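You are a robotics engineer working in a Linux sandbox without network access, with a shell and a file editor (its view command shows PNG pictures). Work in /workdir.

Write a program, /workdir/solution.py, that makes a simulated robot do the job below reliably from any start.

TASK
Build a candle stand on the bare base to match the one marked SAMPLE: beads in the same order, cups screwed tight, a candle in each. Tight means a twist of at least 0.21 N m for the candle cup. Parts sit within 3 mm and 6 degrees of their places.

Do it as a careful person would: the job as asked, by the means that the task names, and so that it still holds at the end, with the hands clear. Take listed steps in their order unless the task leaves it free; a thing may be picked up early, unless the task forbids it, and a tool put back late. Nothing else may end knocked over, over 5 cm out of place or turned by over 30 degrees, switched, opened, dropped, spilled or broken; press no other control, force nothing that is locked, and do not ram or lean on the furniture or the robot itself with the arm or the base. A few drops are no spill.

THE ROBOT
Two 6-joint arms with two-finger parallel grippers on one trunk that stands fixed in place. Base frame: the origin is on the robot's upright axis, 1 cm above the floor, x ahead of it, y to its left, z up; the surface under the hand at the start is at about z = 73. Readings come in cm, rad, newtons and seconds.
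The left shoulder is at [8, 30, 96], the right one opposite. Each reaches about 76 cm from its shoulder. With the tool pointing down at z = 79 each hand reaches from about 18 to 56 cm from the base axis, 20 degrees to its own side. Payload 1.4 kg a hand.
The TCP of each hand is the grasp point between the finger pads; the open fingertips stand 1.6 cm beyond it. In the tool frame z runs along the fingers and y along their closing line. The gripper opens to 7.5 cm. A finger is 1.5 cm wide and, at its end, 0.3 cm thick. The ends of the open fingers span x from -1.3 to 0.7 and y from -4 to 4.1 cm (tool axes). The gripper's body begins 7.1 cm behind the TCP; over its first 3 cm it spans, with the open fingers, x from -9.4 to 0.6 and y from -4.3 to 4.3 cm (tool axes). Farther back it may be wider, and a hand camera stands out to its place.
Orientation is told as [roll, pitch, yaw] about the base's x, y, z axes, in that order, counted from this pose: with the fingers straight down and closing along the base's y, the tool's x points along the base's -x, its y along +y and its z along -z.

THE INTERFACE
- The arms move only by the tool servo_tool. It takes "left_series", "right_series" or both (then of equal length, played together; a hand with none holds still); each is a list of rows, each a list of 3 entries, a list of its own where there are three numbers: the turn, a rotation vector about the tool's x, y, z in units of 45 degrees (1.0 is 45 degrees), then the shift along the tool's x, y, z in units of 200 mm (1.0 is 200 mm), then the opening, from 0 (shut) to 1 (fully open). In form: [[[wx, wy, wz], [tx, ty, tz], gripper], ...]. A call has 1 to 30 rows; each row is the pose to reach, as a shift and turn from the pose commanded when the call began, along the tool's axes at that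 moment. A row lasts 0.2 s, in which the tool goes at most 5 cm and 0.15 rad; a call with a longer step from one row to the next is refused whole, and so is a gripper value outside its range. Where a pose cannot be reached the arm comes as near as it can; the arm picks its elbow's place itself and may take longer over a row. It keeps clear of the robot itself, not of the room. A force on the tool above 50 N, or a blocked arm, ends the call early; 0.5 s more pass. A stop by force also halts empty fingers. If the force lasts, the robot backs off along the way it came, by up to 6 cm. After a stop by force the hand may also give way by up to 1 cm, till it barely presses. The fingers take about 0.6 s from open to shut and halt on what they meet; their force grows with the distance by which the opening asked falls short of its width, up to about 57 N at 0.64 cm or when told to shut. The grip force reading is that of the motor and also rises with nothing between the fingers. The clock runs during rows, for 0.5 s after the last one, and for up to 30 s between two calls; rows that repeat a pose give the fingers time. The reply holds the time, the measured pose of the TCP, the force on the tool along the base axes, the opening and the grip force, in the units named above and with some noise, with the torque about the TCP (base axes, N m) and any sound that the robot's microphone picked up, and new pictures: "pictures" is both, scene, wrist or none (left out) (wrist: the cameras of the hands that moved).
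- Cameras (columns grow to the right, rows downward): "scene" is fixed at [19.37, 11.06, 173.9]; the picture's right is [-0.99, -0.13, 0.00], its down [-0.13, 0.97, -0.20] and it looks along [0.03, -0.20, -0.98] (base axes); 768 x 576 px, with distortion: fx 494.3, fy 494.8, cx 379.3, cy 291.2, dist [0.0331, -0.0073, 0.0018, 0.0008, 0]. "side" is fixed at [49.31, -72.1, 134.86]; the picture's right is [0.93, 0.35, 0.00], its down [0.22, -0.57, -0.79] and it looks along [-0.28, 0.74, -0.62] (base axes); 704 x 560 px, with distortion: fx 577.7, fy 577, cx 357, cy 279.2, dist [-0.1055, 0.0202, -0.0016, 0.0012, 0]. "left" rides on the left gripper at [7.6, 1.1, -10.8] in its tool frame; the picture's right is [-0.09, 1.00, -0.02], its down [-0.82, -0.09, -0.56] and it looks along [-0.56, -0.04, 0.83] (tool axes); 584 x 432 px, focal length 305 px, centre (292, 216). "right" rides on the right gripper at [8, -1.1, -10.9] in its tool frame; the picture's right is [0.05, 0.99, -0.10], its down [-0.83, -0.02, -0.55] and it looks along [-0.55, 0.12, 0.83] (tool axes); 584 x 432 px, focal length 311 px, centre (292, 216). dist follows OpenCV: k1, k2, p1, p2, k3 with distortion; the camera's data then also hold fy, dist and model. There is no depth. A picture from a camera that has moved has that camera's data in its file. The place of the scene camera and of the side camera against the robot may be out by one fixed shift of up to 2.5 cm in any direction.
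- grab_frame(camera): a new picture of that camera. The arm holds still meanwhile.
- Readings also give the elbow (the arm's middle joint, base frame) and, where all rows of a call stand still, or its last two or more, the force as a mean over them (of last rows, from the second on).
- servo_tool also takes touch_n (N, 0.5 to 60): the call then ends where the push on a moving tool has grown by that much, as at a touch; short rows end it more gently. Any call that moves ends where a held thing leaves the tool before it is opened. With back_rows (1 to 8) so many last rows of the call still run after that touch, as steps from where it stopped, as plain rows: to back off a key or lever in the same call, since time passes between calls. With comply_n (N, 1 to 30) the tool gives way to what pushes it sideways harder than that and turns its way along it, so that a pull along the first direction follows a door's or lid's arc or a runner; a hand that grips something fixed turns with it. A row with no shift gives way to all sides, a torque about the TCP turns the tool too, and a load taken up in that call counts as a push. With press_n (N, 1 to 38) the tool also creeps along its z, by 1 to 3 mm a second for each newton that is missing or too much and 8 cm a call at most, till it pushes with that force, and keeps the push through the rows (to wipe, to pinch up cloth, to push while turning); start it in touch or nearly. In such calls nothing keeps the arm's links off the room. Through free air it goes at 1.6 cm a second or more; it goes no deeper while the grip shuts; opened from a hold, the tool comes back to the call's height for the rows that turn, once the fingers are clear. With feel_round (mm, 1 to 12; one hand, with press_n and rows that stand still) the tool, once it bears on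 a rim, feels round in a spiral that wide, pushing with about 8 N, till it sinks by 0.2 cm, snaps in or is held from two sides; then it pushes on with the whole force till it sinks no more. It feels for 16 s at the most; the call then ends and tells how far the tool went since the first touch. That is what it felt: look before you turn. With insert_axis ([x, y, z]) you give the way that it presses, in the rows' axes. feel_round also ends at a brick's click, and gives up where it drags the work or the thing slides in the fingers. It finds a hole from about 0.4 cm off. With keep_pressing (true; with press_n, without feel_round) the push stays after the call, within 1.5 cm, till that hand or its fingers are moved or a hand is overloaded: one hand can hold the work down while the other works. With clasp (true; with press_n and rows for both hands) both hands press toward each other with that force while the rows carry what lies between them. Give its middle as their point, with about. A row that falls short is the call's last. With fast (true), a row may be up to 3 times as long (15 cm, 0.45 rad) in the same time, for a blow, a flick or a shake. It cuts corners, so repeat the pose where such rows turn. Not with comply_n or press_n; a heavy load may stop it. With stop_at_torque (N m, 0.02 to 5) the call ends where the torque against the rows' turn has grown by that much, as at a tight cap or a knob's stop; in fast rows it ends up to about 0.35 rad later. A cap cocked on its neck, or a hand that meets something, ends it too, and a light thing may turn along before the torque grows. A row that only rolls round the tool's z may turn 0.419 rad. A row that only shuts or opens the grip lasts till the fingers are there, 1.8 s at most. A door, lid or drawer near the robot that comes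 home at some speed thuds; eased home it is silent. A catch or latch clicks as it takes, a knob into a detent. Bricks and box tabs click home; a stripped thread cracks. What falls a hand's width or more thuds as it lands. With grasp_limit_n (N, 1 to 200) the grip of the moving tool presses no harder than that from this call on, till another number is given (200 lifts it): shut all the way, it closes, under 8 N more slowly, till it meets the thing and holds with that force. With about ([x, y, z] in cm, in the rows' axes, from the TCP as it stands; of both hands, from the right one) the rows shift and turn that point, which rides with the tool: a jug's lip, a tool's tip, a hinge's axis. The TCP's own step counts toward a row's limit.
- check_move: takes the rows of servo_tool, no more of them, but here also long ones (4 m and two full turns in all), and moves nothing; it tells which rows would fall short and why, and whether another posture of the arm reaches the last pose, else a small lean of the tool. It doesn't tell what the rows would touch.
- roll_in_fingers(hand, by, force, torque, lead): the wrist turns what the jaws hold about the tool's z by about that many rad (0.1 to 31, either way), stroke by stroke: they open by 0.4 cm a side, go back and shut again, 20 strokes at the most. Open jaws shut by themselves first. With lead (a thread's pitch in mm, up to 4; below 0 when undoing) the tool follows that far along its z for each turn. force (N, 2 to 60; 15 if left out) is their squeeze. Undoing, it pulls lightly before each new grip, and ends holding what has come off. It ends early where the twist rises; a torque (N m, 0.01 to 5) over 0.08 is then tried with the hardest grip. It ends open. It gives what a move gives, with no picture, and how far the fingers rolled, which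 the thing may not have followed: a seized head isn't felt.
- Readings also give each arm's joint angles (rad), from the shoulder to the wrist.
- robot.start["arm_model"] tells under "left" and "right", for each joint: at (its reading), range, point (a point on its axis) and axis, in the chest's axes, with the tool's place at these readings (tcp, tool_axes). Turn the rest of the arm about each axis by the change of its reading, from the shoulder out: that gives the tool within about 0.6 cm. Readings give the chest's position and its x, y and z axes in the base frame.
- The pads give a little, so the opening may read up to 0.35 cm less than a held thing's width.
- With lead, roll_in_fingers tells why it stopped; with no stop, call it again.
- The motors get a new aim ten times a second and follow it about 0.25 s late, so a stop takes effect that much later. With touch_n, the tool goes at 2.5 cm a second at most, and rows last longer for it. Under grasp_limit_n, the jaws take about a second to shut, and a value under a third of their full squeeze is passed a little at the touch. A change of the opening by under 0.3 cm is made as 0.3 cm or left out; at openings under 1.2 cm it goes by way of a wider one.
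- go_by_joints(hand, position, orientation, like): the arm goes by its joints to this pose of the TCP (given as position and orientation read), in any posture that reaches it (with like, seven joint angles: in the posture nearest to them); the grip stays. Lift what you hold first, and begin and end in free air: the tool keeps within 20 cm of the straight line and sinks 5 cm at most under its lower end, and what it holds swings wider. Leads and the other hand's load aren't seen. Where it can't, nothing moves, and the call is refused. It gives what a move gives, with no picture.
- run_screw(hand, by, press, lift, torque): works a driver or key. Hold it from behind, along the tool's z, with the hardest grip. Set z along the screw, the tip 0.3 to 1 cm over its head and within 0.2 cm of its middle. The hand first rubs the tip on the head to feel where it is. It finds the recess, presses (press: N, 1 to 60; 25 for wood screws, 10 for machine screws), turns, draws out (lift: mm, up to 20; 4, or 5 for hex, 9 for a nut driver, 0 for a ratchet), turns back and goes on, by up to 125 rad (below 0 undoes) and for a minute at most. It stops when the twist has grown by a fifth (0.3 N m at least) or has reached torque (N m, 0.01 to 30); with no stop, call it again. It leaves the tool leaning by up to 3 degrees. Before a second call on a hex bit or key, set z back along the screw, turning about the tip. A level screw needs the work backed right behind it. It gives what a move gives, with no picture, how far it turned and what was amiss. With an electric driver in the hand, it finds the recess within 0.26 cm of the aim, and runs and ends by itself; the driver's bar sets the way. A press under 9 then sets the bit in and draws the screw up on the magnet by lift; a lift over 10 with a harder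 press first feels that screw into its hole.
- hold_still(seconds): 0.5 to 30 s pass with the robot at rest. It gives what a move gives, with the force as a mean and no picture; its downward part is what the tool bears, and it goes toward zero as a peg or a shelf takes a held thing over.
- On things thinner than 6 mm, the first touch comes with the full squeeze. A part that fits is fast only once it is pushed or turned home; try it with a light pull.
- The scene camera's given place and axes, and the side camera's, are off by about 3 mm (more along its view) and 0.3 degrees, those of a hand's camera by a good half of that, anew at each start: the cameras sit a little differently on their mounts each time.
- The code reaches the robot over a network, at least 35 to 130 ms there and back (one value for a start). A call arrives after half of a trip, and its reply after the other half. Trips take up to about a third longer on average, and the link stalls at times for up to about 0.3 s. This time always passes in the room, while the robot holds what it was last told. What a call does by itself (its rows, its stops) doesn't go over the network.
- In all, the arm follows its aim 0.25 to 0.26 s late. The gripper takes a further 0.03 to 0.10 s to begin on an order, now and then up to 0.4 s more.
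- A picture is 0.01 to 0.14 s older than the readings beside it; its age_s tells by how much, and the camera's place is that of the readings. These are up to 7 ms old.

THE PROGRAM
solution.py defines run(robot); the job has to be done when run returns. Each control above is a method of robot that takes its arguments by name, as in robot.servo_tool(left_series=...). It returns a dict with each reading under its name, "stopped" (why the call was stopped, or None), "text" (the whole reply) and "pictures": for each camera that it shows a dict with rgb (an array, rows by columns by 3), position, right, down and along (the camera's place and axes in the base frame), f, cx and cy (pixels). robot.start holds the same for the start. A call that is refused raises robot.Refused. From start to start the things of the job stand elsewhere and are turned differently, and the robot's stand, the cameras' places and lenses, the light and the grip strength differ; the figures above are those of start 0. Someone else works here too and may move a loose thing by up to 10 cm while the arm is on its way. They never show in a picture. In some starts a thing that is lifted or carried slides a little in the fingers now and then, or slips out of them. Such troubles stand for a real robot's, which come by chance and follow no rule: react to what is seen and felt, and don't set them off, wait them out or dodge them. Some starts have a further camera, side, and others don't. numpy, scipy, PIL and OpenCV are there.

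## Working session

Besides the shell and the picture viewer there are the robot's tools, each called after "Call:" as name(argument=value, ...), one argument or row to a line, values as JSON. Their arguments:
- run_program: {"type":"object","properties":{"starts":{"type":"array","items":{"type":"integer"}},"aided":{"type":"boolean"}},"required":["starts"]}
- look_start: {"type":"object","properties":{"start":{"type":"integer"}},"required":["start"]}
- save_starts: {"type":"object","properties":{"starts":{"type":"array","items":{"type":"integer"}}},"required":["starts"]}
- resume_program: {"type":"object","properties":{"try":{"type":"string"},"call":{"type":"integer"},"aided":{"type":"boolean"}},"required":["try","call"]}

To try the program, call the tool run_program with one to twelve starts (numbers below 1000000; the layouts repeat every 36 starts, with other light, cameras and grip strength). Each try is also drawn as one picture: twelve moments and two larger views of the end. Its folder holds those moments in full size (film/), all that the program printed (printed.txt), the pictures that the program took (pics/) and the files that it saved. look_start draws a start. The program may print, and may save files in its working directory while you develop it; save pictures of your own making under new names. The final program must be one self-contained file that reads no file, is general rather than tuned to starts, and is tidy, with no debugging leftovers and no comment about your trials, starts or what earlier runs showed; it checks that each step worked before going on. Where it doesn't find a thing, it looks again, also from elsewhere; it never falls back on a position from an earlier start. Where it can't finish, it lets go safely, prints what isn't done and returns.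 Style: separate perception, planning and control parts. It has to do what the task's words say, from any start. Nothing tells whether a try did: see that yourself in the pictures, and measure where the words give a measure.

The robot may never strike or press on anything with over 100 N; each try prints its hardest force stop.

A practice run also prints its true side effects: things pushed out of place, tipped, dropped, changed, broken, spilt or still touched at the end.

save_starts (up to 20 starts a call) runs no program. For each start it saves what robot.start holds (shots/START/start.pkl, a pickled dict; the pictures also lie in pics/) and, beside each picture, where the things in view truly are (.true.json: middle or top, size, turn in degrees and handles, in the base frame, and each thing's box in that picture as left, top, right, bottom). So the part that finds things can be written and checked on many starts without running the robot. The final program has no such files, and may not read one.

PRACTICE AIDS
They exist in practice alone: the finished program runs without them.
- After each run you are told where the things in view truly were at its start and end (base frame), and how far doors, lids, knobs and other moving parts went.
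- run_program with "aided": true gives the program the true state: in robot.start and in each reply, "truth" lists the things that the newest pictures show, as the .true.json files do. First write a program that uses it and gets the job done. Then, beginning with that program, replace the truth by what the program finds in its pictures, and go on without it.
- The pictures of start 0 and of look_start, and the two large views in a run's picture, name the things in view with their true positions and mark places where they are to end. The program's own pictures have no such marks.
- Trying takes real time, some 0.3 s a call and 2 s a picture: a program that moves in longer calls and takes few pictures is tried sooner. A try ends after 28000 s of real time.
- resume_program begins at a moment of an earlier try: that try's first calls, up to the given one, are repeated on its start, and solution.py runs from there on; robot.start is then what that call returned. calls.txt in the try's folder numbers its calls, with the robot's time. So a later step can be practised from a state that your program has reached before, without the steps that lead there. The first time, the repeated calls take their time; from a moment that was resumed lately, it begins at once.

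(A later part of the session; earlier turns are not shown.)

```bash
cd /workdir && cat src/d1_calibration.py src/d2_scene.py | head -c 29000
```

```text
@dataclass(eq=False)
class Spot:
    """Where a thing stands on the table for as long as it isn't moved."""
    xy: np.ndarray
    yaw: float = 0.0


@dataclass
class Sighting:
    """Points of a thing, and where one picture shows them along normals scaled by 1 / error."""
    spot: Spot
    points: np.ndarray
    pixels: np.ndarray
    normals: np.ndarray


class Calibration:
    """Adjusts the arms' errors, the table's height, the things' size and their spots together.

    An arm's errors are, six each: joint offsets, joint sag per N m, the camera's seat on its
    bracket, the shoulder's seat on the trunk and the joints' errors per radian of travel.
    Each picture adds some play in the joints.
    """

    ERROR_SPREADS = np.r_[np.array([0.7, 1.5, 1.2, 2.5, 2, 2.5, 0.01, 0.2, 0.3, 1.5, 2, 2]) * DEG,
                          [0.25 * DEG] * 3, 0.2, 0.2, 0.3, np.array([0.4, 1.2, 0.3]) * DEG, 0.9, 0.4, 0.6,
                          0.006, 0.015, 0.015, 0.015, 0.006, 0.004]
    PLAY = np.array([0.15, 0.08, 0.08, 0.1, 0.12, 0.12]) * DEG

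    def __init__(self, chains, table):
        self.chains = chains
        self.errors = {hand: np.zeros(30) for hand in HANDS}
        self.table, self.scale = table, 1.0
        self.sightings, self.play = {}, {}

    def frame(self, spot):
        return Pose(turn(spot.yaw * UP), np.r_[spot.xy, self.table])

    def _arm(self, hand, told, q, play):
        chain, errors = self.chains[hand], self.errors[hand]
        torques = chain.gravity_torques(q)
        offsets = errors[:6] + errors[6:12] * torques + errors[24:] * (q - chain.at)
        bent, axes, points = chain.forward(q + offsets + play)
        seat = turn(errors[18:21])
        seat = Pose(seat, errors[21:24] + chain.shoulder - seat @ chain.shoulder)
        return seat @ bent @ chain.forward(q)[0].inverse() @ told, axes, points, torques

    def true_pose(self, hand, told):
        """Where the tool is when the motors tell this pose."""
        return self._arm(hand, told, self.chains[hand].inverse(told)[0], 0.0)[0]

    def told_pose(self, hand, true):
        """What the motors tell when the tool is at this pose."""
        told = true
        for _ in range(3):
            told = told @ self.true_pose(hand, told).inverse() @ true
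        return told

    def camera_on(self, tool, view):
        """Where a view's camera truly is when its hand truly is at that pose."""
        errors = self.errors[view.hand]
        return tool @ view.mount @ Pose(turn(errors[12:15]), errors[15:18])

    def aim(self, view):
        """Corrects a view's pose. Returns how the camera turns and shifts with each error."""
        tool, axes, points, torques = self._arm(view.hand, view.tool, view.joints, self.play.get(view, 0.0))
        view.true_tool, view.pose = tool, self.camera_on(tool, view)
        joints = np.hstack([axes, np.cross(axes, view.pose.p - points)]).T
        lever = np.cross(np.eye(3), view.pose.p - self.chains[view.hand].shoulder).T
        return np.hstack([joints, joints * torques, np.kron(np.eye(2), view.pose.R),
                          np.block([[np.eye(3), np.zeros((3, 3))], [lever, np.eye(3)]]),
                          joints * (view.joints - self.chains[view.hand].at)])

    def note(self, view, sighting):
        others = [s for s in self.sightings.get(view, []) if s.spot is not sighting.spot]
        self.sightings[view] = others + [sighting]

    def forget(self, view):
        self.sightings.pop(view, None)
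        self.play.pop(view, None)

    def note_point(self, view, spot, point, pixel, error=0.4):
        self.note(view, Sighting(spot, np.array([point] * 2), np.array([pixel] * 2), np.eye(2) / error))

    def _linearise(self, view, sighting, trusted):
        """A sighting's misfits, and their slopes by the camera's pose and by the world's values."""
        frame = self.frame(sighting.spot)
        arms = self.scale * sighting.points @ frame.R.T
        local = view.pose.to_local(frame.p + arms)
        misfit = np.sum((view.project(frame.p + arms) - sighting.pixels) * sighting.normals, axis=1)
        depth = -np.sum(sighting.normals * local[:, :2], axis=1) / local[:, 2]
        slope = (np.c_[sighting.normals, depth] * view.focal / local[:, 2:]) @ view.pose.R.T
        weight = 1 if trusted else 1 / np.sqrt(1 + np.mean(misfit ** 2) / np.mean(norm(sighting.normals) ** 2))
        camera = np.c_[np.cross(slope, frame.p + arms - view.pose.p), -slope]
        world = np.c_[slope[:, 2], np.sum(slope * arms, 1) / self.scale, slope[:, :2], np.cross(arms, slope)[:, 2]]
        return weight * misfit, weight * camera, weight * world

    def adjust(self, rounds=2, trusted=None):
        """Gauss-Newton steps over all sightings, with each picture's play eliminated first.

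        Sightings that fit badly count less, but for those of a trusted view in the first round.
        """
        spots = list(dict.fromkeys(s.spot for seen in self.sightings.values() for s in seen))
        column = {spot: 62 + 3 * k for k, spot in enumerate(spots)}
        spreads = np.r_[self.ERROR_SPREADS, self.ERROR_SPREADS, 3.0, 0.04, [10.0] * 3 * len(spots)]
        for count in range(rounds):
            values = np.r_[self.errors["left"], self.errors["right"], 0.0, self.scale - 1, [0.0] * 3 * len(spots)]
            normal, pull, eliminated = np.diag(spreads ** -2.0), values / spreads ** 2, []
            for view, seen in self.sightings.items():
                by_errors, blocks = self.aim(view), []
                for sighting in seen:
                    misfit, camera, world = self._linearise(view, sighting, view is trusted and not count)
                    rows = np.zeros((len(misfit), len(spreads)))
                    rows[:, 30 * HANDS.index(view.hand) + np.arange(30)] = camera @ by_errors
                    rows[:, np.r_[60, 61, column[sighting.spot] + np.arange(3)]] = world
                    blocks.append((misfit, rows, camera @ by_errors[:, :6]))
                misfit, rows, by_play = (np.concatenate(block) for block in zip(*blocks))
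                misfit = misfit - by_play @ self.play.get(view, np.zeros(6))
                absorb = np.linalg.solve(by_play.T @ by_play + np.diag(self.PLAY ** -2), by_play.T)
                kept = rows - by_play @ (absorb @ rows)
                normal, pull = normal + kept.T @ rows, pull + kept.T @ misfit
                eliminated.append((view, absorb @ misfit, absorb @ rows))
            step = -np.linalg.solve(normal, pull)
            for k, hand in enumerate(HANDS):
                self.errors[hand] += step[30 * k:30 * k + 30]
            self.table, self.scale = self.table + step[60], self.scale + step[61]
            for spot, k in column.items():
                spot.xy, spot.yaw = spot.xy + step[k:k + 2], spot.yaw + step[k + 2]
            for view, offset, slopes in eliminated:
                self.play[view] = -offset - slopes @ step
        for view in self.sightings:
            self.aim(view)
class TableMap:
    """The table from above, put together from many views, in logs of the wood's own colour."""

    CELL = 0.3
    CORNER = np.array([8.0, -55.0])
    SIZE = (290, 430)

    def __init__(self, views, level, on_table):
        """on_table holds points that are known to lie over the table."""
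        self.cells = self.CORNER + self.CELL * np.moveaxis(np.indices(self.SIZE), 0, -1)
        known = np.zeros(self.SIZE, np.uint8)
        cv2.fillConvexPoly(known, cv2.convexHull(self.index(on_table)[:, ::-1].astype(np.int32)), 1)
        points = np.dstack([self.cells, np.full(self.SIZE, level)])
        layers = []
        for view in views:
            seen = view.sees(points) & (unit(view.pose.p - points)[..., 2] > 0.4)
            if np.sum(seen * known) > 300:
                tones = np.log(view.colours(points) + 6).astype(np.float32)
                tones -= np.percentile(tones[seen * known > 0], 60, axis=0)
                layers.append(np.where(seen[..., None], tones, np.inf))
        layers = np.sort(layers, axis=0)
        count = np.isfinite(layers[..., 0]).sum(axis=0)
        tones = np.take_along_axis(layers, (count // 2)[None, :, :, None], axis=0)[0]
        tones[count == 0] = 0
        self.beyond = self.CELL * ndimage.distance_transform_edt(known == 0)
        self.wood = woodness(tones) * (count > 0)
        self.dark = np.clip(-tones[..., 0] / 0.5, 0, 1) * (1 - self.wood)
        self.white = np.clip(tones[..., 2] / 0.4, 0, 1) * (1 - self.wood)

    def index(self, points):
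        return (np.asarray(points)[..., :2] - self.CORNER) / self.CELL

    def at(self, layer, points):
        return View.sample(layer, self.index(points)[..., ::-1])

    def find_plates(self, labelled, away_from=None):
        """The likeliest spots of a dark plate with wood round it, with or without a white label."""
        def mean(layer, region):
            return cv2.filter2D(layer, -1, region / region.sum(), borderType=cv2.BORDER_CONSTANT)

        offsets = self.CELL * np.moveaxis(np.mgrid[-47:48, -47:48], 0, -1)
        allowed = plate_distance(away_from, self.cells) > 3 if away_from else 1
        best, yaws = np.zeros(self.SIZE), np.zeros(self.SIZE)
        for yaw in np.arange(0, 360 if labelled else 180, 4) * DEG:
            x, y = np.moveaxis(offsets @ turn(yaw * UP)[:2, :2], -1, 0)
            out = np.maximum(np.abs(x) - PLATE[0], np.abs(y) - PLATE[1])
            plain = ~((np.abs(x) < 5.5) & (y > 1.5) & labelled)
            score = mean(self.dark, plain & (out < 0)) * mean(self.wood, plain & (out > 0) & (out < 1.8)) * allowed
            if labelled:
                score *= mean(self.white, (np.abs(x) < 4.5) & (np.abs(y - 4.2) < 1.5))
            yaws[score > best] = yaw
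            best = np.maximum(best, score)
        peaks = (best > max(0.2, 0.65 * best.max())) & (best == ndimage.maximum_filter(best, 31))
        log('plate', labelled, best[peaks])  #DBG
        return [Spot(xy, yaw) for xy, yaw in zip(self.cells[peaks], yaws[peaks])]

    def clutter(self, explained):
        """Posts (x, y, radius, height) for pale things that aren't explained; wide ones count as tall."""
        mask = ndimage.binary_opening((self.white > 0.5) & ~explained, iterations=2)
        mask = ndimage.binary_fill_holes(ndimage.binary_closing(mask, iterations=5))
        depth = self.CELL * ndimage.distance_transform_edt(mask)
        blobs, count = ndimage.label(mask)
        small = np.array(ndimage.maximum(depth, blobs, np.arange(count + 1)))[blobs[::5, ::5]] < 4
        deepest = ndimage.maximum_filter(depth, 5)[::5, ::5]
        used = (depth[::5, ::5] > 0) & (deepest < 7)
        return np.c_[self.cells[::5, ::5][used], np.full(used.sum(), 1.1), np.where(small, 4, 4 + 4 * deepest)[used]]


def woodness(tones):
    """1 for the wood's own colour, in light or in shade, down to 0 for any other."""
    light = tones.mean(axis=-1)
    return np.exp(-(norm(tones - light[..., None]) / 0.18) ** 2 - (light / 0.8) ** 2)


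def plate_distance(spot, points):
    """How far points lie outside a stand's plate."""
    local = (np.asarray(points)[..., :2] - spot.xy) @ turn(spot.yaw * UP)[:2, :2]
    return norm(np.maximum(np.abs(local) - PLATE[:2], 0))


@dataclass(eq=False)
class Part:
    """A loose part on the table."""
    kind: str
    spot: Spot
    score: float = 1.0

    @property
    def shape(self):
        return SHAPES[self.kind]


def in_plain_sight(eye, foot, height, posts):
    """Whether none of the posts (x, y, radius, top) stands between the eye and an upright thing."""
    discs = np.vstack([np.c_[posts[:, :2], foot[2] + share * (posts[:, 3] - foot[2]), posts[:, 2] + 1.0]
                       for share in (0.2, 0.4, 0.6, 0.8, 1.0)])
    return unhidden(foot + np.outer([0.3, 1.0], height * UP), eye, discs[discs[:, 2] < eye[2] + 2]).all()


def cluster(points, radius):
    """Lists of the indices of points that lie together."""
    labels = fclusterdata(points, radius, "distance", method="average") if len(points) > 1 else [1] * len(points)
    return [np.flatnonzero(np.equal(labels, label)) for label in np.unique(labels)]


def bead_tint(view, centre, stacked):
    """A bead's colour as log r/g and log g/b, or None where the view doesn't show it."""
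    rises = (0.0, 0.25) if stacked else (0.3, 0.55, 0.8)
    around = heading(bearing(view.pose.p - centre) + np.linspace(-0.7, 0.7, 7))
    points = np.array([centre + np.sqrt(1.9 - rise ** 2) * around + rise * UP for rise in rises])
    if not view.sees(points).all() or (stacked and unit(view.pose.p - centre)[2] > 0.72):
        return None
    return -np.diff(np.median(np.log(view.colours(points).reshape(-1, 3) + 4), axis=0))


def bead_kinds(views, centres, stacked=False):
    """The kind of each bead (None if unseen), allowing for a colour cast that they share."""
    seen = [[tint for view in views if (tint := bead_tint(view, centre, stacked)) is not None]
            for centre in centres]
    tints = {k: np.median(each, axis=0) for k, each in enumerate(seen) if each}
    cast, kinds = np.zeros(2), {}
    for _ in range(3):
        kinds = {k: min(BEAD_TINTS, key=lambda kind: norm(tint - cast - BEAD_TINTS[kind]))
                 for k, tint in tints.items()}
        cast = np.median([cast] + [tint - BEAD_TINTS[kinds[k]] for k, tint in tints.items()], axis=0)
    return [kinds.get(k) for k in range(len(centres))]


class Scene:
    """What is known of the table: the loose parts, the base with its stacks, and the sample."""

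    FULL = [["pearl"] * count + ["cup", "candle"] for count in ROD_BEADS]  # any full stand, by its shape

    def __init__(self, chains, table):
        self.calibration = Calibration(chains, table)
        self.parts, self.stacks = [], [[] for _ in ROD_BEADS]
        self.base = self.sample = self.map = self.clutter = self.room = None
        self.on_table, self.recent = [], []

    @property
    def table(self):
        return self.calibration.table

    @property
    def scale(self):
        return self.calibration.scale

    def foot(self, spot):
        return np.r_[spot.xy, self.table]

    def on_stand(self, spot, points):
        return self.calibration.frame(spot).to_world(self.scale * np.asarray(points))

    def _spot_tops(self, views, shape, least):
        """(view, pixel of the top's middle) of all that looks like the shape."""
        found = []
        for view in views:
            for foot in spot_standing(view, shape, self.table, self.scale):
                foot, match = match_standing(view, shape, foot, self.scale)
                if match.score > least and match.seen > 0.8:
                    found.append((view, view.project(foot + self.scale * shape.height * UP)))
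        return found

    def calibrate(self, views):
        """A first calibration from the beads and cups, which are told apart ever more finely."""
        tops = [(view, pixel, shape.height) for shape in (ROUND_BEAD, CUP)
                for view, pixel in self._spot_tops(views, shape, 0.42)]
        if len(tops) < 20:
            raise Setback("too few parts were seen")
        for radius, hands_apart in ((2.5, 99), (2.0, 99), (2.0, 0), (1.0, 0)):
            places = np.array([np.r_[view.on_level(pixel, self.table + top)[:2], 99 * top,
                                     hands_apart * HANDS.index(view.hand)] for view, pixel, top in tops])
            self.calibration.sightings = {}
            for members in cluster(places, radius):
                spot = Spot(places[members, :2].mean(axis=0))
                for view, pixel, top in (tops[k] for k in members if len(members) > 1):
                    self.calibration.note_point(view, spot, top * UP, pixel)
            self.calibration.adjust(5)
            for view in views:
                self.calibration.aim(view)
        self.calibration.sightings = {}

    def in_view(self, view, part):
        sight = view.pose.p - self.foot(part.spot)
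        return view.sees(self.foot(part.spot) + part.shape.height * UP) and norm(sight) < max(30, 2.5 * sight[2])

    def sight_part(self, view, part, reach=0.3, keep=True):
        """How well the view shows the part at its spot, or None if that is out of sight."""
        foot, top = self.foot(part.spot), part.shape.height * UP
        if not self.in_view(view, part):
            return None
        found, match = match_standing(view, part.shape, foot, self.scale, reach)
        if match.seen < 0.75:
            return None
        score = match.score if norm(found - foot) < reach + 0.15 else 0.0
        if keep and score > 0.4:
            error = 0.4 if part.kind in BEAD_TINTS else 0.7
            self.calibration.note_point(view, part.spot, top, view.project(found + self.scale * top), error)
        return score

    def sight_stand(self, view, spot, stacks, reach=0.3):
        """How well the view shows a stand at its spot, or None if that is out of sight."""
        frame = self.calibration.frame(spot)
        outline = stand_outline(stacks, frame.to_local(view.pose.p) / self.scale)

        def outline_at(change):
            return outline.placed(Pose(turn(change[3] * UP) @ frame.R, frame.p + change[:3]),
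                                  self.scale + change[4])

        if view.trace(outline_at(np.zeros(5)))[2].sum() < 0.6:
            return None
        match = match_outline(view, outline_at, [reach + 0.2, reach + 0.2, 0.2, 0.05 * reach, 0.03 * reach],
                              reach * view.focal / norm(frame.p - view.pose.p))
        if match.score > 0.35:
            used = match.weights > 0.3 * outline.weights
            normals = match.normals[used] * 2.5 * np.sqrt(match.weights[used, None])
            self.calibration.note(view, Sighting(spot, outline.points[used], match.pixels[used], normals))
        return match.score

    def _find_parts(self, views):
        """All upright parts that the views agree on, the clearest first."""
        rated = []
        for kind in ("pearl", "cup", "candle"):
            height = self.table + self.scale * SHAPES[kind].height
            places = np.array([view.on_level(pixel, height)[:2]
                               for view, pixel in self._spot_tops(views, SHAPES[kind], 0.33)])
            rated += [Part(kind, Spot(np.median(places[members], axis=0))) for members in cluster(places, 0.7)]
        scores = [[self.sight_part(view, part, 0.15, keep=False) for part in rated] for view in views]
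        for part, column in zip(rated, zip(*scores)):
            column = [score for score in column if score is not None]
            part.score = (sum(column) + 0.2) / (len(column) + 1)
        parts = []
        for part in sorted(rated, key=lambda part: -part.score):
            if part.score > 0.24 and all(norm(part.spot.xy - other.spot.xy) > 2.5 for other in parts):
                parts.append(part)
        beads = [part for part in parts if part.kind in BEAD_TINTS]
        centres = [self.foot(bead.spot) + ROUND_BEAD.height / 2 * UP for bead in beads]
        for bead, kind in zip(beads, bead_kinds(views, centres)):
            bead.kind = kind
        return [part for part in parts if part.kind]

    def search_stand(self, views, spot, stacks, reach=1.25, step=0.25):
        """The score and the spot, near a rough one, at which a stand's edges fit the views best."""
        steps = np.arange(-reach, reach + step / 2, step)
        shifts = np.array([(x, y, 0.0) for x in steps for y in steps])
        swings = np.linspace(-0.085, 0.085, 2 * int(0.7 * reach / step) + 1) * reach
        scores, total = np.zeros((len(swings), len(shifts))), 0.1 * len(views)
        frame = self.calibration.frame(spot)
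        for view in views:
            outline = stand_outline(stacks, frame.to_local(view.pose.p) / self.scale)
            for k, swing in enumerate(swings):
                placed = outline.placed(Pose(turn(swing * UP) @ frame.R, frame.p), self.scale)
                if (shown := view.trace(placed)[2].sum()) > 0.6:
                    scores[k] += view.rate_shifts(placed, shifts)
                    total += shown / len(swings)
        k, n = np.unravel_index(scores.argmax(), scores.shape)
        if len(views) > 1: log('stand %.2f' % (scores.max() / total))  #DBG
        return scores.max() / total, Spot(spot.xy + shifts[n, :2], spot.yaw + swings[k])

    def _find_stand(self, views, stacks, labelled, away_from=None):
        rated = [self.search_stand(views, spot, stacks) for spot in self.map.find_plates(labelled, away_from)]
        score, spot = max(rated, key=lambda pair: pair[0], default=(0, None))
        if score < (0.17 if labelled else 0.25):
            return None
        for reach in (0.8, 0.3):
            for view in views:
                self.sight_stand(view, spot, stacks, reach)
            self.calibration.adjust()
        return spot

    def survey(self, views):
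        """Finds the parts, the base, the sample and the clutter anew."""
        for view in list(self.calibration.sightings):
            self.calibration.forget(view)
        for view in views:
            self.calibration.aim(view)
        self.parts, self.recent = self._find_parts(views), []
        for view, part in itertools.product(views, self.parts):
            self.sight_part(view, part)
        self.on_table += [part.spot.xy for part in self.parts if part.score > 0.42]
        self.map = TableMap(views, self.table + PLATE[2], np.array(self.on_table))
        self.sample = self._find_stand(views, self.FULL, labelled=True)
        self.base = self._find_stand(views, self.stacks, labelled=False, away_from=self.sample)
        if not (self.sample and self.base):
            return
        self.parts = [part for part in self.parts
                      if min(plate_distance(stand, part.spot.xy) for stand in (self.sample, self.base)) > 0.8]
        movable = plate_distance(self.base, self.map.cells) < 2
        for part in self.parts:
            movable |= norm(self.map.cells - part.spot.xy) < (4.5 if part.kind == "candle" else 3.2)
        self.clutter = self.map.clutter(movable | (plate_distance(self.sample, self.map.cells) < 4))
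        wood = cv2.GaussianBlur(self.map.wood, (0, 0), 1.5)
        bare = np.where(self.map.beyond < 2, movable | (wood > 0.4), (wood > 0.65) & (self.map.beyond < 14))
        bare |= plate_distance(self.base, self.map.cells) < 1.5
        self.room = self.map.CELL * ndimage.distance_transform_edt(bare).astype(np.float32)

    def read_sample(self, views):
        """The kinds of beads on each of the sample's rods, from the bottom up."""
        seats = [seat_of(rod, level) for rod, count in enumerate(ROD_BEADS) for level in range(count)]
        kinds = iter(bead_kinds(views, self.on_stand(self.sample, seats + ROUND_BEAD.height / 2 * UP), True))
        return [[next(kinds) for _ in range(count)] for count in ROD_BEADS]

    def sight_stacked(self, view, rod, level, kind):
        """How well the view shows a part of that kind in its seat on the base."""
        seat = self.on_stand(self.base, seat_of(rod, level))
        found, match = match_standing(view, SHAPES[kind], seat, self.scale, 0.25)
        return match.score * (match.seen > 0.6) * (norm(found - seat) < 0.35)

    def align(self, view, reach=2.5):
        """Shifts a view sideways so that the known things in it fit best together."""
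        outlines = [outline_of(part.shape, Pose(np.eye(3), self.foot(part.spot)), self.scale, view, 16)
                    for part in self.parts if self.in_view(view, part)]
        for spot, stacks in ((self.base, self.stacks), (self.sample, self.FULL)):
            if spot:
                frame = self.calibration.frame(spot)
                outlines.append(stand_outline(stacks, frame.to_local(view.pose.p) / self.scale).placed(frame, self.scale))
        steps = np.arange(-reach, reach + 0.01, 0.1)
        shifts = np.array(list(itertools.product(steps, steps))) @ view.pose.R[:, :2].T
        votes = -0.02 * norm(shifts)
        for outline in outlines:
            if (shown := view.trace(outline)[2].sum()) > 0.6:
                rates = np.maximum(view.rate_shifts(outline, shifts) / max(shown, 1.5) - 0.15, 0)
                votes += ndimage.maximum_filter(rates.reshape(len(steps), -1), 5).ravel() + 0.3 * rates
        log('   align', shifts[np.argmax(votes)], '%.2f' % votes.max())  #DBG
        view.pose = view.pose.shifted(-shifts[np.argmax(votes)])

    def update(self, view, new_posture, base_shift=0.0, pivot=None):
        """Takes in a new view of the things that are known. Returns how well each one showed.

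        A touch may have moved the base by base_shift, and turned it clockwise about the rod pivot.
        """
        if new_posture:
            self.align(view)
        if base_shift:
            guesses = [self.base]
            if pivot is not None:
                axis = self.on_stand(self.base, ROD_FEET[pivot])[:2]
                guesses += [Spot(axis + turn(angle * UP)[:2, :2] @ (self.base.xy - axis), self.base.yaw + angle)
                            for angle in np.arange(-7, -50, -7) * DEG]
            score, spot = max((self.search_stand([view], guess, self.stacks, base_shift, 0.1) for guess in guesses),
                              key=lambda pair: pair[0])
            self.base = spot if score > 0.15 else self.base
        scores = {part: self.sight_part(view, part, 0.6) for part in self.parts}
        if self.base:
            scores[self.base] = self.sight_stand(view, self.base, self.stacks, 0.2 if base_shift else 0.5)
        self.sight_stand(view, self.sample, self.FULL, 0.5)
        self.recent.append(view)
        if len(self.recent) > 20:
            self.calibration.forget(self.recent.pop(0))
        self.calibration.adjust(3 if new_posture else 2, trusted=view)
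        return scores

    def posts(self, leave_out=()):
        """Everything that stands on the table, as upright posts (x, y, radius, top)."""
        posts = [np.r_[part.spot.xy, self.scale * part.shape.radius, self.scale * part.shape.top]
                 for part in self.parts if part not in leave_out]
        plate = [(x, y, 1.5, PLATE[2]) for x in np.linspace(-10.4, 10.4, 10) for y in (-2.6, 0, 2.6)]
        stands = {self.sample: plate + [(x, 4.6, 2.2, 3.5) for x in (-3.5, 0, 3.5)]
                  + [(x, 0, 2.2, tip + 7.5) for x, tip in zip(ROD_FEET[:, 0], ROD_TIPS)]}
        if self.base and self.base not in leave_out:
            stands[self.base] = list(plate)
            for rod in set(range(len(ROD_BEADS))) - set(leave_out):
                stands[self.base].append((ROD_FEET[rod, 0], 0, 0.7, ROD_TIPS[rod]))
                stands[self.base] += [(ROD_FEET[rod, 0], 0, SHAPES[kind].radius, seat_of(rod, level)[2] + SHAPES[kind].top)
                                      for level, kind in enumerate(self.stacks[rod])]
        for spot, local in stands.items():
            posts += [np.r_[self.on_stand(spot, (x, y, 0))[:2], self.scale * radius, self.scale * top]
                      for x, y, radius, top in local]
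        return np.vstack([posts, self.clutter]) + [0, 0, 0, self.table]
```

```bash
cd /workdir && cat src/d1_calibration.py src/d2_scene.py | tail -c +29001; cat src/e_planning.py src/f_motion.py
```

```text
# ======================================================================================
# Planning
# ======================================================================================

BUILD_REACH = 47.0  # how far from its shoulder a hand takes a part with the fingers straight down
ROD_REACH = (46.0, 43.0, 46.0)  # the same for the work on each rod
NEAREST = 17.0
LONGEST_PASS = 6.6  # how far a bead can be led down a rod before the rod's tip nears the gripper's body

# height of the grip on the part, and how far beyond the TCP that point lies between the pads
GRIP_POINTS = {"crystal": (1.06, 0.75), "pearl": (1.06, 0.75), "metal": (1.06, 0.75),
               "cup": (1.8, 0.35), "candle": (4.5, 0.4), "base": (ROD_TIPS[1] - 2.2, 0.4)}
SQUEEZES = {"crystal": 25, "pearl": 25, "metal": 25, "cup": 30, "candle": 30}  # N


@functools.lru_cache(maxsize=8)
def finger_balls(opening):
    """Points (x, y, z, radius 0) on the fingers, in the tool frame."""
    profile = ((1.6, -0.6), (0.6, -1.2), (-0.4, -2.0), (-1.5, -3.0), (-2.6, -4.0), (-4.3, -6.5), (-5.4, -10.0))
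    return np.array([(x, side * (opening / 2 + y), z, 0.0) for z, back in profile
                     for x in np.linspace(back, 0.55, int(2.6 - 0.7 * back))
                     for y in (0.0, 0.3 + 0.38 * (1.6 - z)) for side in (-1, 1)])


def body_balls(mount):
    """Balls (x, y, z, radius) round the gripper's body, its camera and the wrist, in the tool frame."""
    balls = [(x, y, -7.6, 2.0) for x in (-0.8, -3.2, -5.6, -8.0) for y in (-3.4, 0.0, 3.4)]
    balls += [(-4.4, 0.0, z, 3.6) for z in (-11.0, -14.0, -17.0)] + [(x, 0.0, -12.4, 1.0) for x in (1.0, 3.0, 5.0)]
    return np.array(balls + [np.r_[mount.to_world([x, 0.0, -1.2]), 1.55] for x in (-0.9, 0.9)])


def load_balls(kind, scale):
    """Balls round a carried thing, in its own frame."""
    if kind == "base":
        return scale * np.array([(x, y, 0.8, 0.8) for x in np.linspace(-11, 11, 12) for y in np.linspace(-3.3, 3.3, 4)])
    shape = SHAPES[kind]
    rim = shape.radius * heading(np.arange(8) * np.pi / 4)
    return scale * np.array([(x, y, z, 0.0) for x, y, _ in rim for z in (0.0, shape.height)])


def gap_to_posts(balls, posts):
    """The least distance between any ball and any post."""
    near = np.all((posts[:, :2] > balls[:, :2].min(0) - 9) & (posts[:, :2] < balls[:, :2].max(0) + 9), axis=1)
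    if not near.any():
        return 9.0
    beside = cdist(balls[:, :2], posts[near, :2]) - posts[near, 2]
    above = balls[:, 2:3] - posts[near, 3]
    gaps = np.hypot(np.maximum(beside, 0), np.maximum(above, 0)) + np.minimum(np.maximum(beside, above), 0)
    return np.min(gaps - balls[:, 3:])


@dataclass
class Load:
    """What a hand holds, and its pose in the tool frame."""
    kind: str
    pose: Pose


class ArmPlanner:
    """Chooses poses and routes for one arm. Poses are true ones unless they are called told."""

    def __init__(self, hand, scene, mount):
        self.hand, self.scene = hand, scene
        self.chain = scene.calibration.chains[hand]
        self.body, self.eye = body_balls(mount), mount.p
        self.outward = 1 if hand == "left" else -1

    def told(self, pose):
        return self.scene.calibration.told_pose(self.hand, pose)

    def distance(self, points):
        return norm(np.asarray(points)[..., :2] - self.chain.shoulder[:2])

    def azimuth(self, point):
        return bearing(np.asarray(point)[:2] - self.chain.shoulder[:2])

    def polar(self, azimuth, distance, height, lean=0, yaw=0):
        """A pose told from the shoulder; its angles are degrees away from the other arm."""
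        azimuth, yaw = self.outward * DEG * np.array([azimuth, azimuth + yaw])
        place = self.chain.shoulder * [1, 1, 0] + distance * heading(azimuth) + height * UP
        return Pose(attitude(yaw, lean * DEG, azimuth), place)

    def reaches(self, pose, rise=0.0, slack=0.7):
        """Whether the arm gets to the pose, and to that much above it, with some reach to spare."""
        if self.chain.inverse(pose)[1] < -2.5:
            return False
        told = self.told(pose)
        return (self.chain.reaches(told, slack) and self.chain.reaches(told.shifted(rise * UP), 0.7 * slack)
                and self.gap_to_trunk(told) > 0.8 and self.sees_past_shelf(pose))

    def gap_to_trunk(self, told):
        """How far the hand stays from the arm's own foot and from the shelf that it stands on."""
        balls = np.vstack([self.body, finger_balls(6.0)])
        points = told.to_world(balls[:, :3])
        shelf = np.max((points - self.chain.shelf)[:, ::2], axis=1)
        return np.min(np.minimum(shelf, self.distance(points) - 7.0) - balls[:, 3])

    def sees_past_shelf(self, pose):
        """Whether the hand's camera has the fingertips in view at this pose."""
        eye, tips = pose.to_world([self.eye, [2.0, 0.0, 1.6]]) - self.chain.shelf
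        return tips[2] > 0 or eye[0] * tips[2] < tips[0] * eye[2] or eye[0] > 0

    def drawn_in(self, pose, slack=0.7, margin=0.06):
        """The pose, brought toward the shoulder as far as the arm needs."""
        inward = -heading(self.azimuth(pose.p))
        for pull in np.arange(0, 15, 0.25):
            if self.chain.reaches(pose.shifted(pull * inward), slack, margin):
                return pose.shifted(pull * inward)
        return pose

    def swing(self, start, goal, step=3.5):
        """Poses, a row apart, along an arc about the shoulder."""
        axis = self.chain.shoulder * [1, 1, 0]
        ends = []
        for pose in (start, goal):
            back = turn(-self.azimuth(pose.p) * UP)
            ends.append(np.r_[self.azimuth(pose.p), turn_vector(back @ pose.R @ TOOL_DOWN), back @ (pose.p - axis)])
        change = ends[1] - ends[0]
        length = np.hypot(change[0] * max(ends[0][4], ends[1][4]), norm(change[4:]))
        count = int(max(length / step, (abs(change[0]) + norm(change[1:4])) / 0.125)) + 1
        return [Pose(turn(v[0] * UP), axis) @ Pose(turn(v[1:4]) @ TOOL_DOWN, v[4:])
                for v in np.linspace(*ends, count + 1)[1:]]

    def clearance(self, poses, opening, posts, load=None):
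        """The least room that the arm and its load have at these poses."""
        on_tool = [self.body, finger_balls(opening)]
        if load:
            balls = load_balls(load.kind, self.scene.scale)
            on_tool.append(np.c_[load.pose.to_world(balls[:, :3]), balls[:, 3]])
        on_tool, least = np.vstack(on_tool), 9.0
        for pose in poses:
            joints = self.chain.forward(self.chain.inverse(pose)[0])[2]
            links = np.vstack([np.linspace(joints[2], joints[3], 7), joints[4]])
            balls = np.vstack([np.c_[pose.to_world(on_tool[:, :3]), on_tool[:, 3]], np.c_[links, np.full(8, 4.0)]])
            over_table = np.min((balls[:, 2] - balls[:, 3])[:len(self.body)]) - self.scene.table
            least = min(least, gap_to_posts(balls, posts), over_table + 0.4)
        return least

    def route(self, start, goal, opening, load=None):
        """The two ends of the lowest swing from over the start to over the goal that is clear."""
        posts, rated = self.scene.posts(), []
        for height in np.arange(min(start.p[2], goal.p[2], self.scene.table + 27), self.scene.table + 28, 1.5):
            ends = [self.drawn_in(pose.shifted(max(height - pose.p[2], 0) * UP)) for pose in (start, goal)]
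            rated.append((self.clearance([ends[0]] + self.swing(*ends, step=2.0), opening, posts, load), ends))
            if rated[-1][0] > 1.8:
                break
        return max(rated, key=lambda pair: pair[0])[1]

    def outlook(self, point, height=20.0):
        """A pose from which the camera has a point of the table well in view."""
        azimuth = self.azimuth(point)
        for lean, short in ((0, 5), (0, 9), (10, 12), (18, 16), (18, 22), (18, 30)):
            distance = max(self.distance(point) - short, 20)
            pose = self.polar(self.outward * azimuth / DEG, distance, self.scene.table + height, lean)
            if self.reaches(pose, rise=1.0):
                break
        return pose

    def grip_pose(self, kind, foot, yaw, lean, stretch=0.0):
        """With stretch (0 to 1), the grip moves out to the very ends of the fingers."""
        height, depth = GRIP_POINTS[kind]
        if stretch:
            depth += stretch * (1.4 + 0.35 * SHAPES[kind].radius - depth)
        axes = attitude(yaw, lean)
        return Pose(axes, foot + self.scene.scale * height * UP - axes @ [-0.1, 0.0, depth])

    def grasps(self, kind, foot, opening, posts, leans, stretch=0.0):
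        """Poses from which an upright thing can be taken, the best first."""
        rated = []
        for lean in leans:
            for yaw in np.arange(-105, 106, 15) if lean < 15 else np.arange(-50, 51, 10):
                pose = self.grip_pose(kind, foot, self.azimuth(foot) + yaw * DEG, lean * DEG, stretch)
                if self.reaches(pose, 2.0, 0.25 if stretch else 0.7):
                    room = self.clearance([pose, pose.shifted(2.5 * UP)], opening, posts)
                    if room > 0.25:
                        hidden = sum(not in_plain_sight(pose.to_world(self.eye) + rise * UP, foot, GRIP_POINTS[kind][0], posts)
                                     for rise in (0, 7))
                        rated.append((abs(lean) / 10 + abs(yaw) / 100 + hidden - 3 * min(room, 1.2), room, pose))
            if any(room > 0.9 for _, room, _ in rated):
                break
        return [pose for _, _, pose in sorted(rated, key=lambda entry: entry[0])]

    def placings(self, load, foot, yaws):
        """Tool poses, by the yaw from the azimuth in degrees, that stand the load upright on foot.

        The load is tipped a little where the hand would otherwise come lower than its foot.
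        """
        lowest = np.min(load.pose.to_local(self.body[:, :3])[:, 2] - self.body[:, 3])
        up = turn([0.0, np.clip(lowest / 14, -0.1, 0.0), 0.0]) @ load.pose.R[:, 2]
        ahead = unit(np.cross([0.0, 1.0, 0.0], up))
        level = np.array([ahead, np.cross(up, ahead), up])
        axes = {yaw: turn((self.azimuth(foot) + yaw * DEG) * UP) @ level for yaw in yaws}
        return {yaw: Pose(R, foot - R @ load.pose.p) for yaw, R in axes.items()}

    def placing(self, load, foot, opening, posts, rise=2.0):
        """The best tool pose that stands the load upright on foot, or None."""
        rated = [(min(self.clearance([pose, pose.shifted(rise * UP)], opening, posts), 1.8) - abs(yaw) / 200, pose)
                 for yaw, pose in self.placings(load, foot, np.arange(-105, 106, 15)).items()
                 if self.reaches(pose, rise)]
        room, pose = max(rated, key=lambda pair: pair[0], default=(0, None))
        return pose if room > 0.1 else None

    def _room_on_rod(self, load, rod, yaws):
        """The hand's room at each yaw while it sets the load on a rod; below 0 if out of reach."""
        scene = self.scene
        level = ROD_BEADS[rod] if load.kind == "cup" else len(scene.stacks[rod])
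        mouth, seat = scene.on_stand(scene.base, [mouth_of(rod, level), seat_of(rod, level)])
        way, posts = min(mouth[2] - seat[2], LONGEST_PASS), scene.posts([rod])
        posts = posts[posts[:, 3] > scene.table + 1.1 * PLATE[2]]
        opening, rooms = opening_for(load.kind, scene.scale), []
        for pose in self.placings(load, mouth, yaws).values():
            within = (self.reaches(pose, 0.5 if load.kind == "cup" else 2.5, 0.4)
                      and self.gap_to_trunk(self.told(pose).shifted(-5 * UP)) > 0.5)
            rooms.append(self.clearance([pose, pose.shifted(-way * UP)], opening, posts) if within else -9.0)
        return np.array(rooms)

    def stacking_yaw(self, load, rod):
        yaws = np.arange(-90, 91, 15)
        return yaws[np.argmax(np.minimum(self._room_on_rod(load, rod, yaws), 2.0) - np.abs(yaws) / 100)]

    def stroke_range(self, load, rod):
        """The first and last yaw of the longest turn that the hand can give a cup."""
        yaws = np.arange(100, -101, -10)
        runs = ndimage.label(self._room_on_rod(load, rod, yaws) > 1.0)[0]
        longest = yaws[runs == 1 + np.argmax(np.bincount(runs, minlength=2)[1:])]
        return (longest[0], longest[-1]) if len(longest) > 4 else None


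def opening_for(kind, scale):
    """The opening at which the fingers pass round a thing."""
    return 3.0 if kind == "base" else 2 * scale * SHAPES[kind].radius + 1.9


def plan_grasp(planner, part, leans=(0,), stretch=0.0):
    scene = planner.scene
    return next(iter(planner.grasps(part.kind, scene.foot(part.spot), opening_for(part.kind, scene.scale),
                                    scene.posts([part]), leans, stretch)), None)


def free_places(builder, helper, part, keep_off=None):
    """Points on the bare table where the builder can take a part from above, the best first."""
    scene = builder.scene
    cells, room = scene.map.cells[::4, ::4].reshape(-1, 2), scene.room[::4, ::4].ravel()
    usable = (room > 3.0) & (builder.distance(cells) < BUILD_REACH - 1.5) & (builder.distance(cells) > NEAREST)
    if keep_off:
        usable &= plate_distance(keep_off, cells) > 4.5
    cells, posts = cells[usable], scene.posts([part])
    space = np.min(cdist(cells, posts[:, :2]) - posts[:, 2] - 0.15 * (posts[:, 3] - scene.table), axis=1)
    cost = (norm(cells - part.spot.xy) + 1.5 * np.maximum(helper.distance(cells) - 50, 0)
            - 8 * np.minimum(space, 5.0) - 3 * np.minimum(room[usable], 6.0))
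    order = np.argsort(cost)
    return [np.r_[xy, scene.table] for xy in cells[order][space[order] > 2.8]]


def plan_fetch(planners, builder, part, keep_off=None):
    """(hand, grasp, place) to bring a part where the builder can take it from above, or None."""
    scene = builder.scene
    opening, posts = opening_for(part.kind, scene.scale), scene.posts([part])
    helpers = sorted(planners.values(), key=lambda each: each.distance(part.spot.xy) - 4 * (each is builder))
    leans = (0, 10, -12, -25, 20, 28, 35, 42, 48, 52, 55, 57, 59)
    for stretch, helper, first in itertools.product((0.0, 0.25, 0.5, 0.75, 1.0), helpers, (0, 4, 6)):
        grasp = plan_grasp(helper, part, leans[first:], stretch)
        if grasp is None:
            continue
        load = Load(part.kind, grasp.inverse() @ Pose(np.eye(3), scene.foot(part.spot)))
        within = (place for place in free_places(builder, helper, part, keep_off)
                  if helper.chain.inverse(helper.placings(load, place, [0])[0])[1] > 1.0)
        for place in itertools.islice(within, 12):
            if helper.placing(load, place, opening, posts) and builder.grasps(part.kind, place, opening, posts, [0]):
                return helper.hand, grasp, place
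    return None


def rods_in_reach(planner, spot, spare=0.0):
    distances = planner.distance(planner.scene.on_stand(spot, ROD_FEET))
    return np.all((distances < np.array(ROD_REACH) - spare) & (distances > NEAREST + 4 + spare))


def base_sites(planners):
    """(builder, spot) for the places at which the base can be worked on, the best first."""
    scene = planners["left"].scene
    rim = plate_outline().points[::4, :2]
    parts = np.array([part.spot.xy for part in scene.parts]).reshape(-1, 2)
    cells, rated = scene.map.cells[::4, ::4].reshape(-1, 2), []
    posts = scene.posts([scene.base])
    tall = posts[posts[:, 3] > scene.table + 9]

    def elbow_room(spot):
        return np.min(cdist(scene.on_stand(spot, ROD_FEET)[:, :2], tall[:, :2]) - tall[:, 2])

    for planner in planners.values():
        fetching = 1.5 * np.sum(planner.distance(parts) > BUILD_REACH)
        if rods_in_reach(planner, scene.base) and elbow_room(scene.base) > 7:
            rated.append((fetching - 100, planner, scene.base))
        for swing, xy in itertools.product(np.arange(-70, 71, 10), cells[np.abs(planner.distance(cells) - 34) < 8]):
            spot = Spot(xy, scene.base.yaw + swing * DEG)
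            if not rods_in_reach(planner, spot, 1.5):
                continue
            room = scene.map.at(scene.room, xy + rim @ turn(spot.yaw * UP)[:2, :2].T).min()
            if room > 0.6 and elbow_room(spot) > 9:
                gaps = plate_distance(spot, parts)
                crowding = 25 * np.sum(gaps < 3.3) + 2 * np.sum(np.clip(5.5 - gaps, 0, 2.2))
                rated.append((fetching + crowding + 0.5 * norm(xy - scene.base.xy) + abs(swing) / 10
                              - 4 * min(room, 3), planner, spot))
    return [entry[1:] for entry in sorted(rated, key=lambda entry: entry[0])]


def plan_base_move(planners, site):
    """(hand, grasp on the middle rod) from which a hand can set the base on the site, or None."""
    scene = planners["left"].scene
    start, end = scene.calibration.frame(scene.base), scene.calibration.frame(site)
    for lean, planner in itertools.product((0, 10, 20, 28, 35, 42, 48), planners.values()):
        for grasp in planner.grasps("base", start.p, opening_for("base", 1), scene.posts([1]), [lean]):
            if planner.reaches(end @ start.inverse() @ grasp, rise=4.0):
                return planner.hand, grasp
    return None
# ======================================================================================
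# Control
# ======================================================================================


class Body:
    """The robot's controls and its latest readings. Poses are as the motors tell them."""

    MOST_ROWS = 30
    SHORTFALL = re.compile(r"row (\d+): [^:]*short by ([\d.]+) cm and ([\d.]+) rad")

    def __init__(self, robot):
        self.robot = robot
        self.reading = dict(robot.start)
        chest = Pose(np.array(self.reading["chest axes"]).T, np.array(self.reading["chest position"]))
        self.chains = {hand: Chain(robot.start["arm_model"][hand], chest) for hand in HANDS}
        self.command = {hand: self.pose(hand) for hand in HANDS}
        self.opening = {hand: self.width(hand) for hand in HANDS}
        self.mounts = {hand: self.pose(hand).inverse() @ camera_pose(robot.start["pictures"][hand])
                       for hand in HANDS}

    def pose(self, hand):
        axes = Rotation.from_euler("xyz", self.reading[f"{hand}_orientation"]).as_matrix()
        return Pose(axes @ TOOL_DOWN, np.array(self.reading[f"{hand}_position"], float))

    def joints(self, hand):
        return np.array(self.reading[f"{hand}_joint angles"])[JOINTS]

    def width(self, hand):
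        return self.reading[f"{hand}_grip_width"]

    def push(self, hand):
        """Upward force on the tool."""
        return self.reading[f"{hand}_force"][2]

    def twist(self, hand):
        """Torque on the tool about the vertical."""
        return self.reading[f"{hand}_wrist_torque"][2]

    def follow(self, hand, poses, opening=None, **options):
        """Commands one pose each 0.2 s. Returns why the robot stopped early, or None."""
        if opening is not None:
            self.opening[hand] = opening
        jaws = float(np.clip(self.opening[hand] / FULL_OPENING, 0, 1))
        for first in range(0, len(poses), self.MOST_ROWS):
            batch = poses[first:first + self.MOST_ROWS]
            steps = [self.command[hand].inverse() @ pose for pose in batch]
            rows = [[(turn_vector(step.R) / (45 * DEG)).tolist(), (step.p / 20).tolist(), jaws]
                    for step in steps]
            reply = self.robot.servo_tool(**{f"{hand}_series": rows}, **options)
            self.reading.update(reply)
            if reply["stopped"]:
                self.command[hand] = self.pose(hand)
                return reply["stopped"]
            if shortfalls := self.SHORTFALL.findall(reply["text"]):
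                row, *short = map(float, shortfalls[-1])
                asked, reached = batch[int(row) - 1], self.pose(hand)
                shares = np.minimum(short / np.maximum(asked.gap(reached), 1e-6), 1)
                self.command[hand] = Pose(asked.toward(reached, shares[1]).R, asked.toward(reached, shares[0]).p)
                return "it fell short"
            self.command[hand] = batch[-1]
        return None

    def picture(self, hand):
        return self.robot.grab_frame(camera=hand)["pictures"][hand]
```

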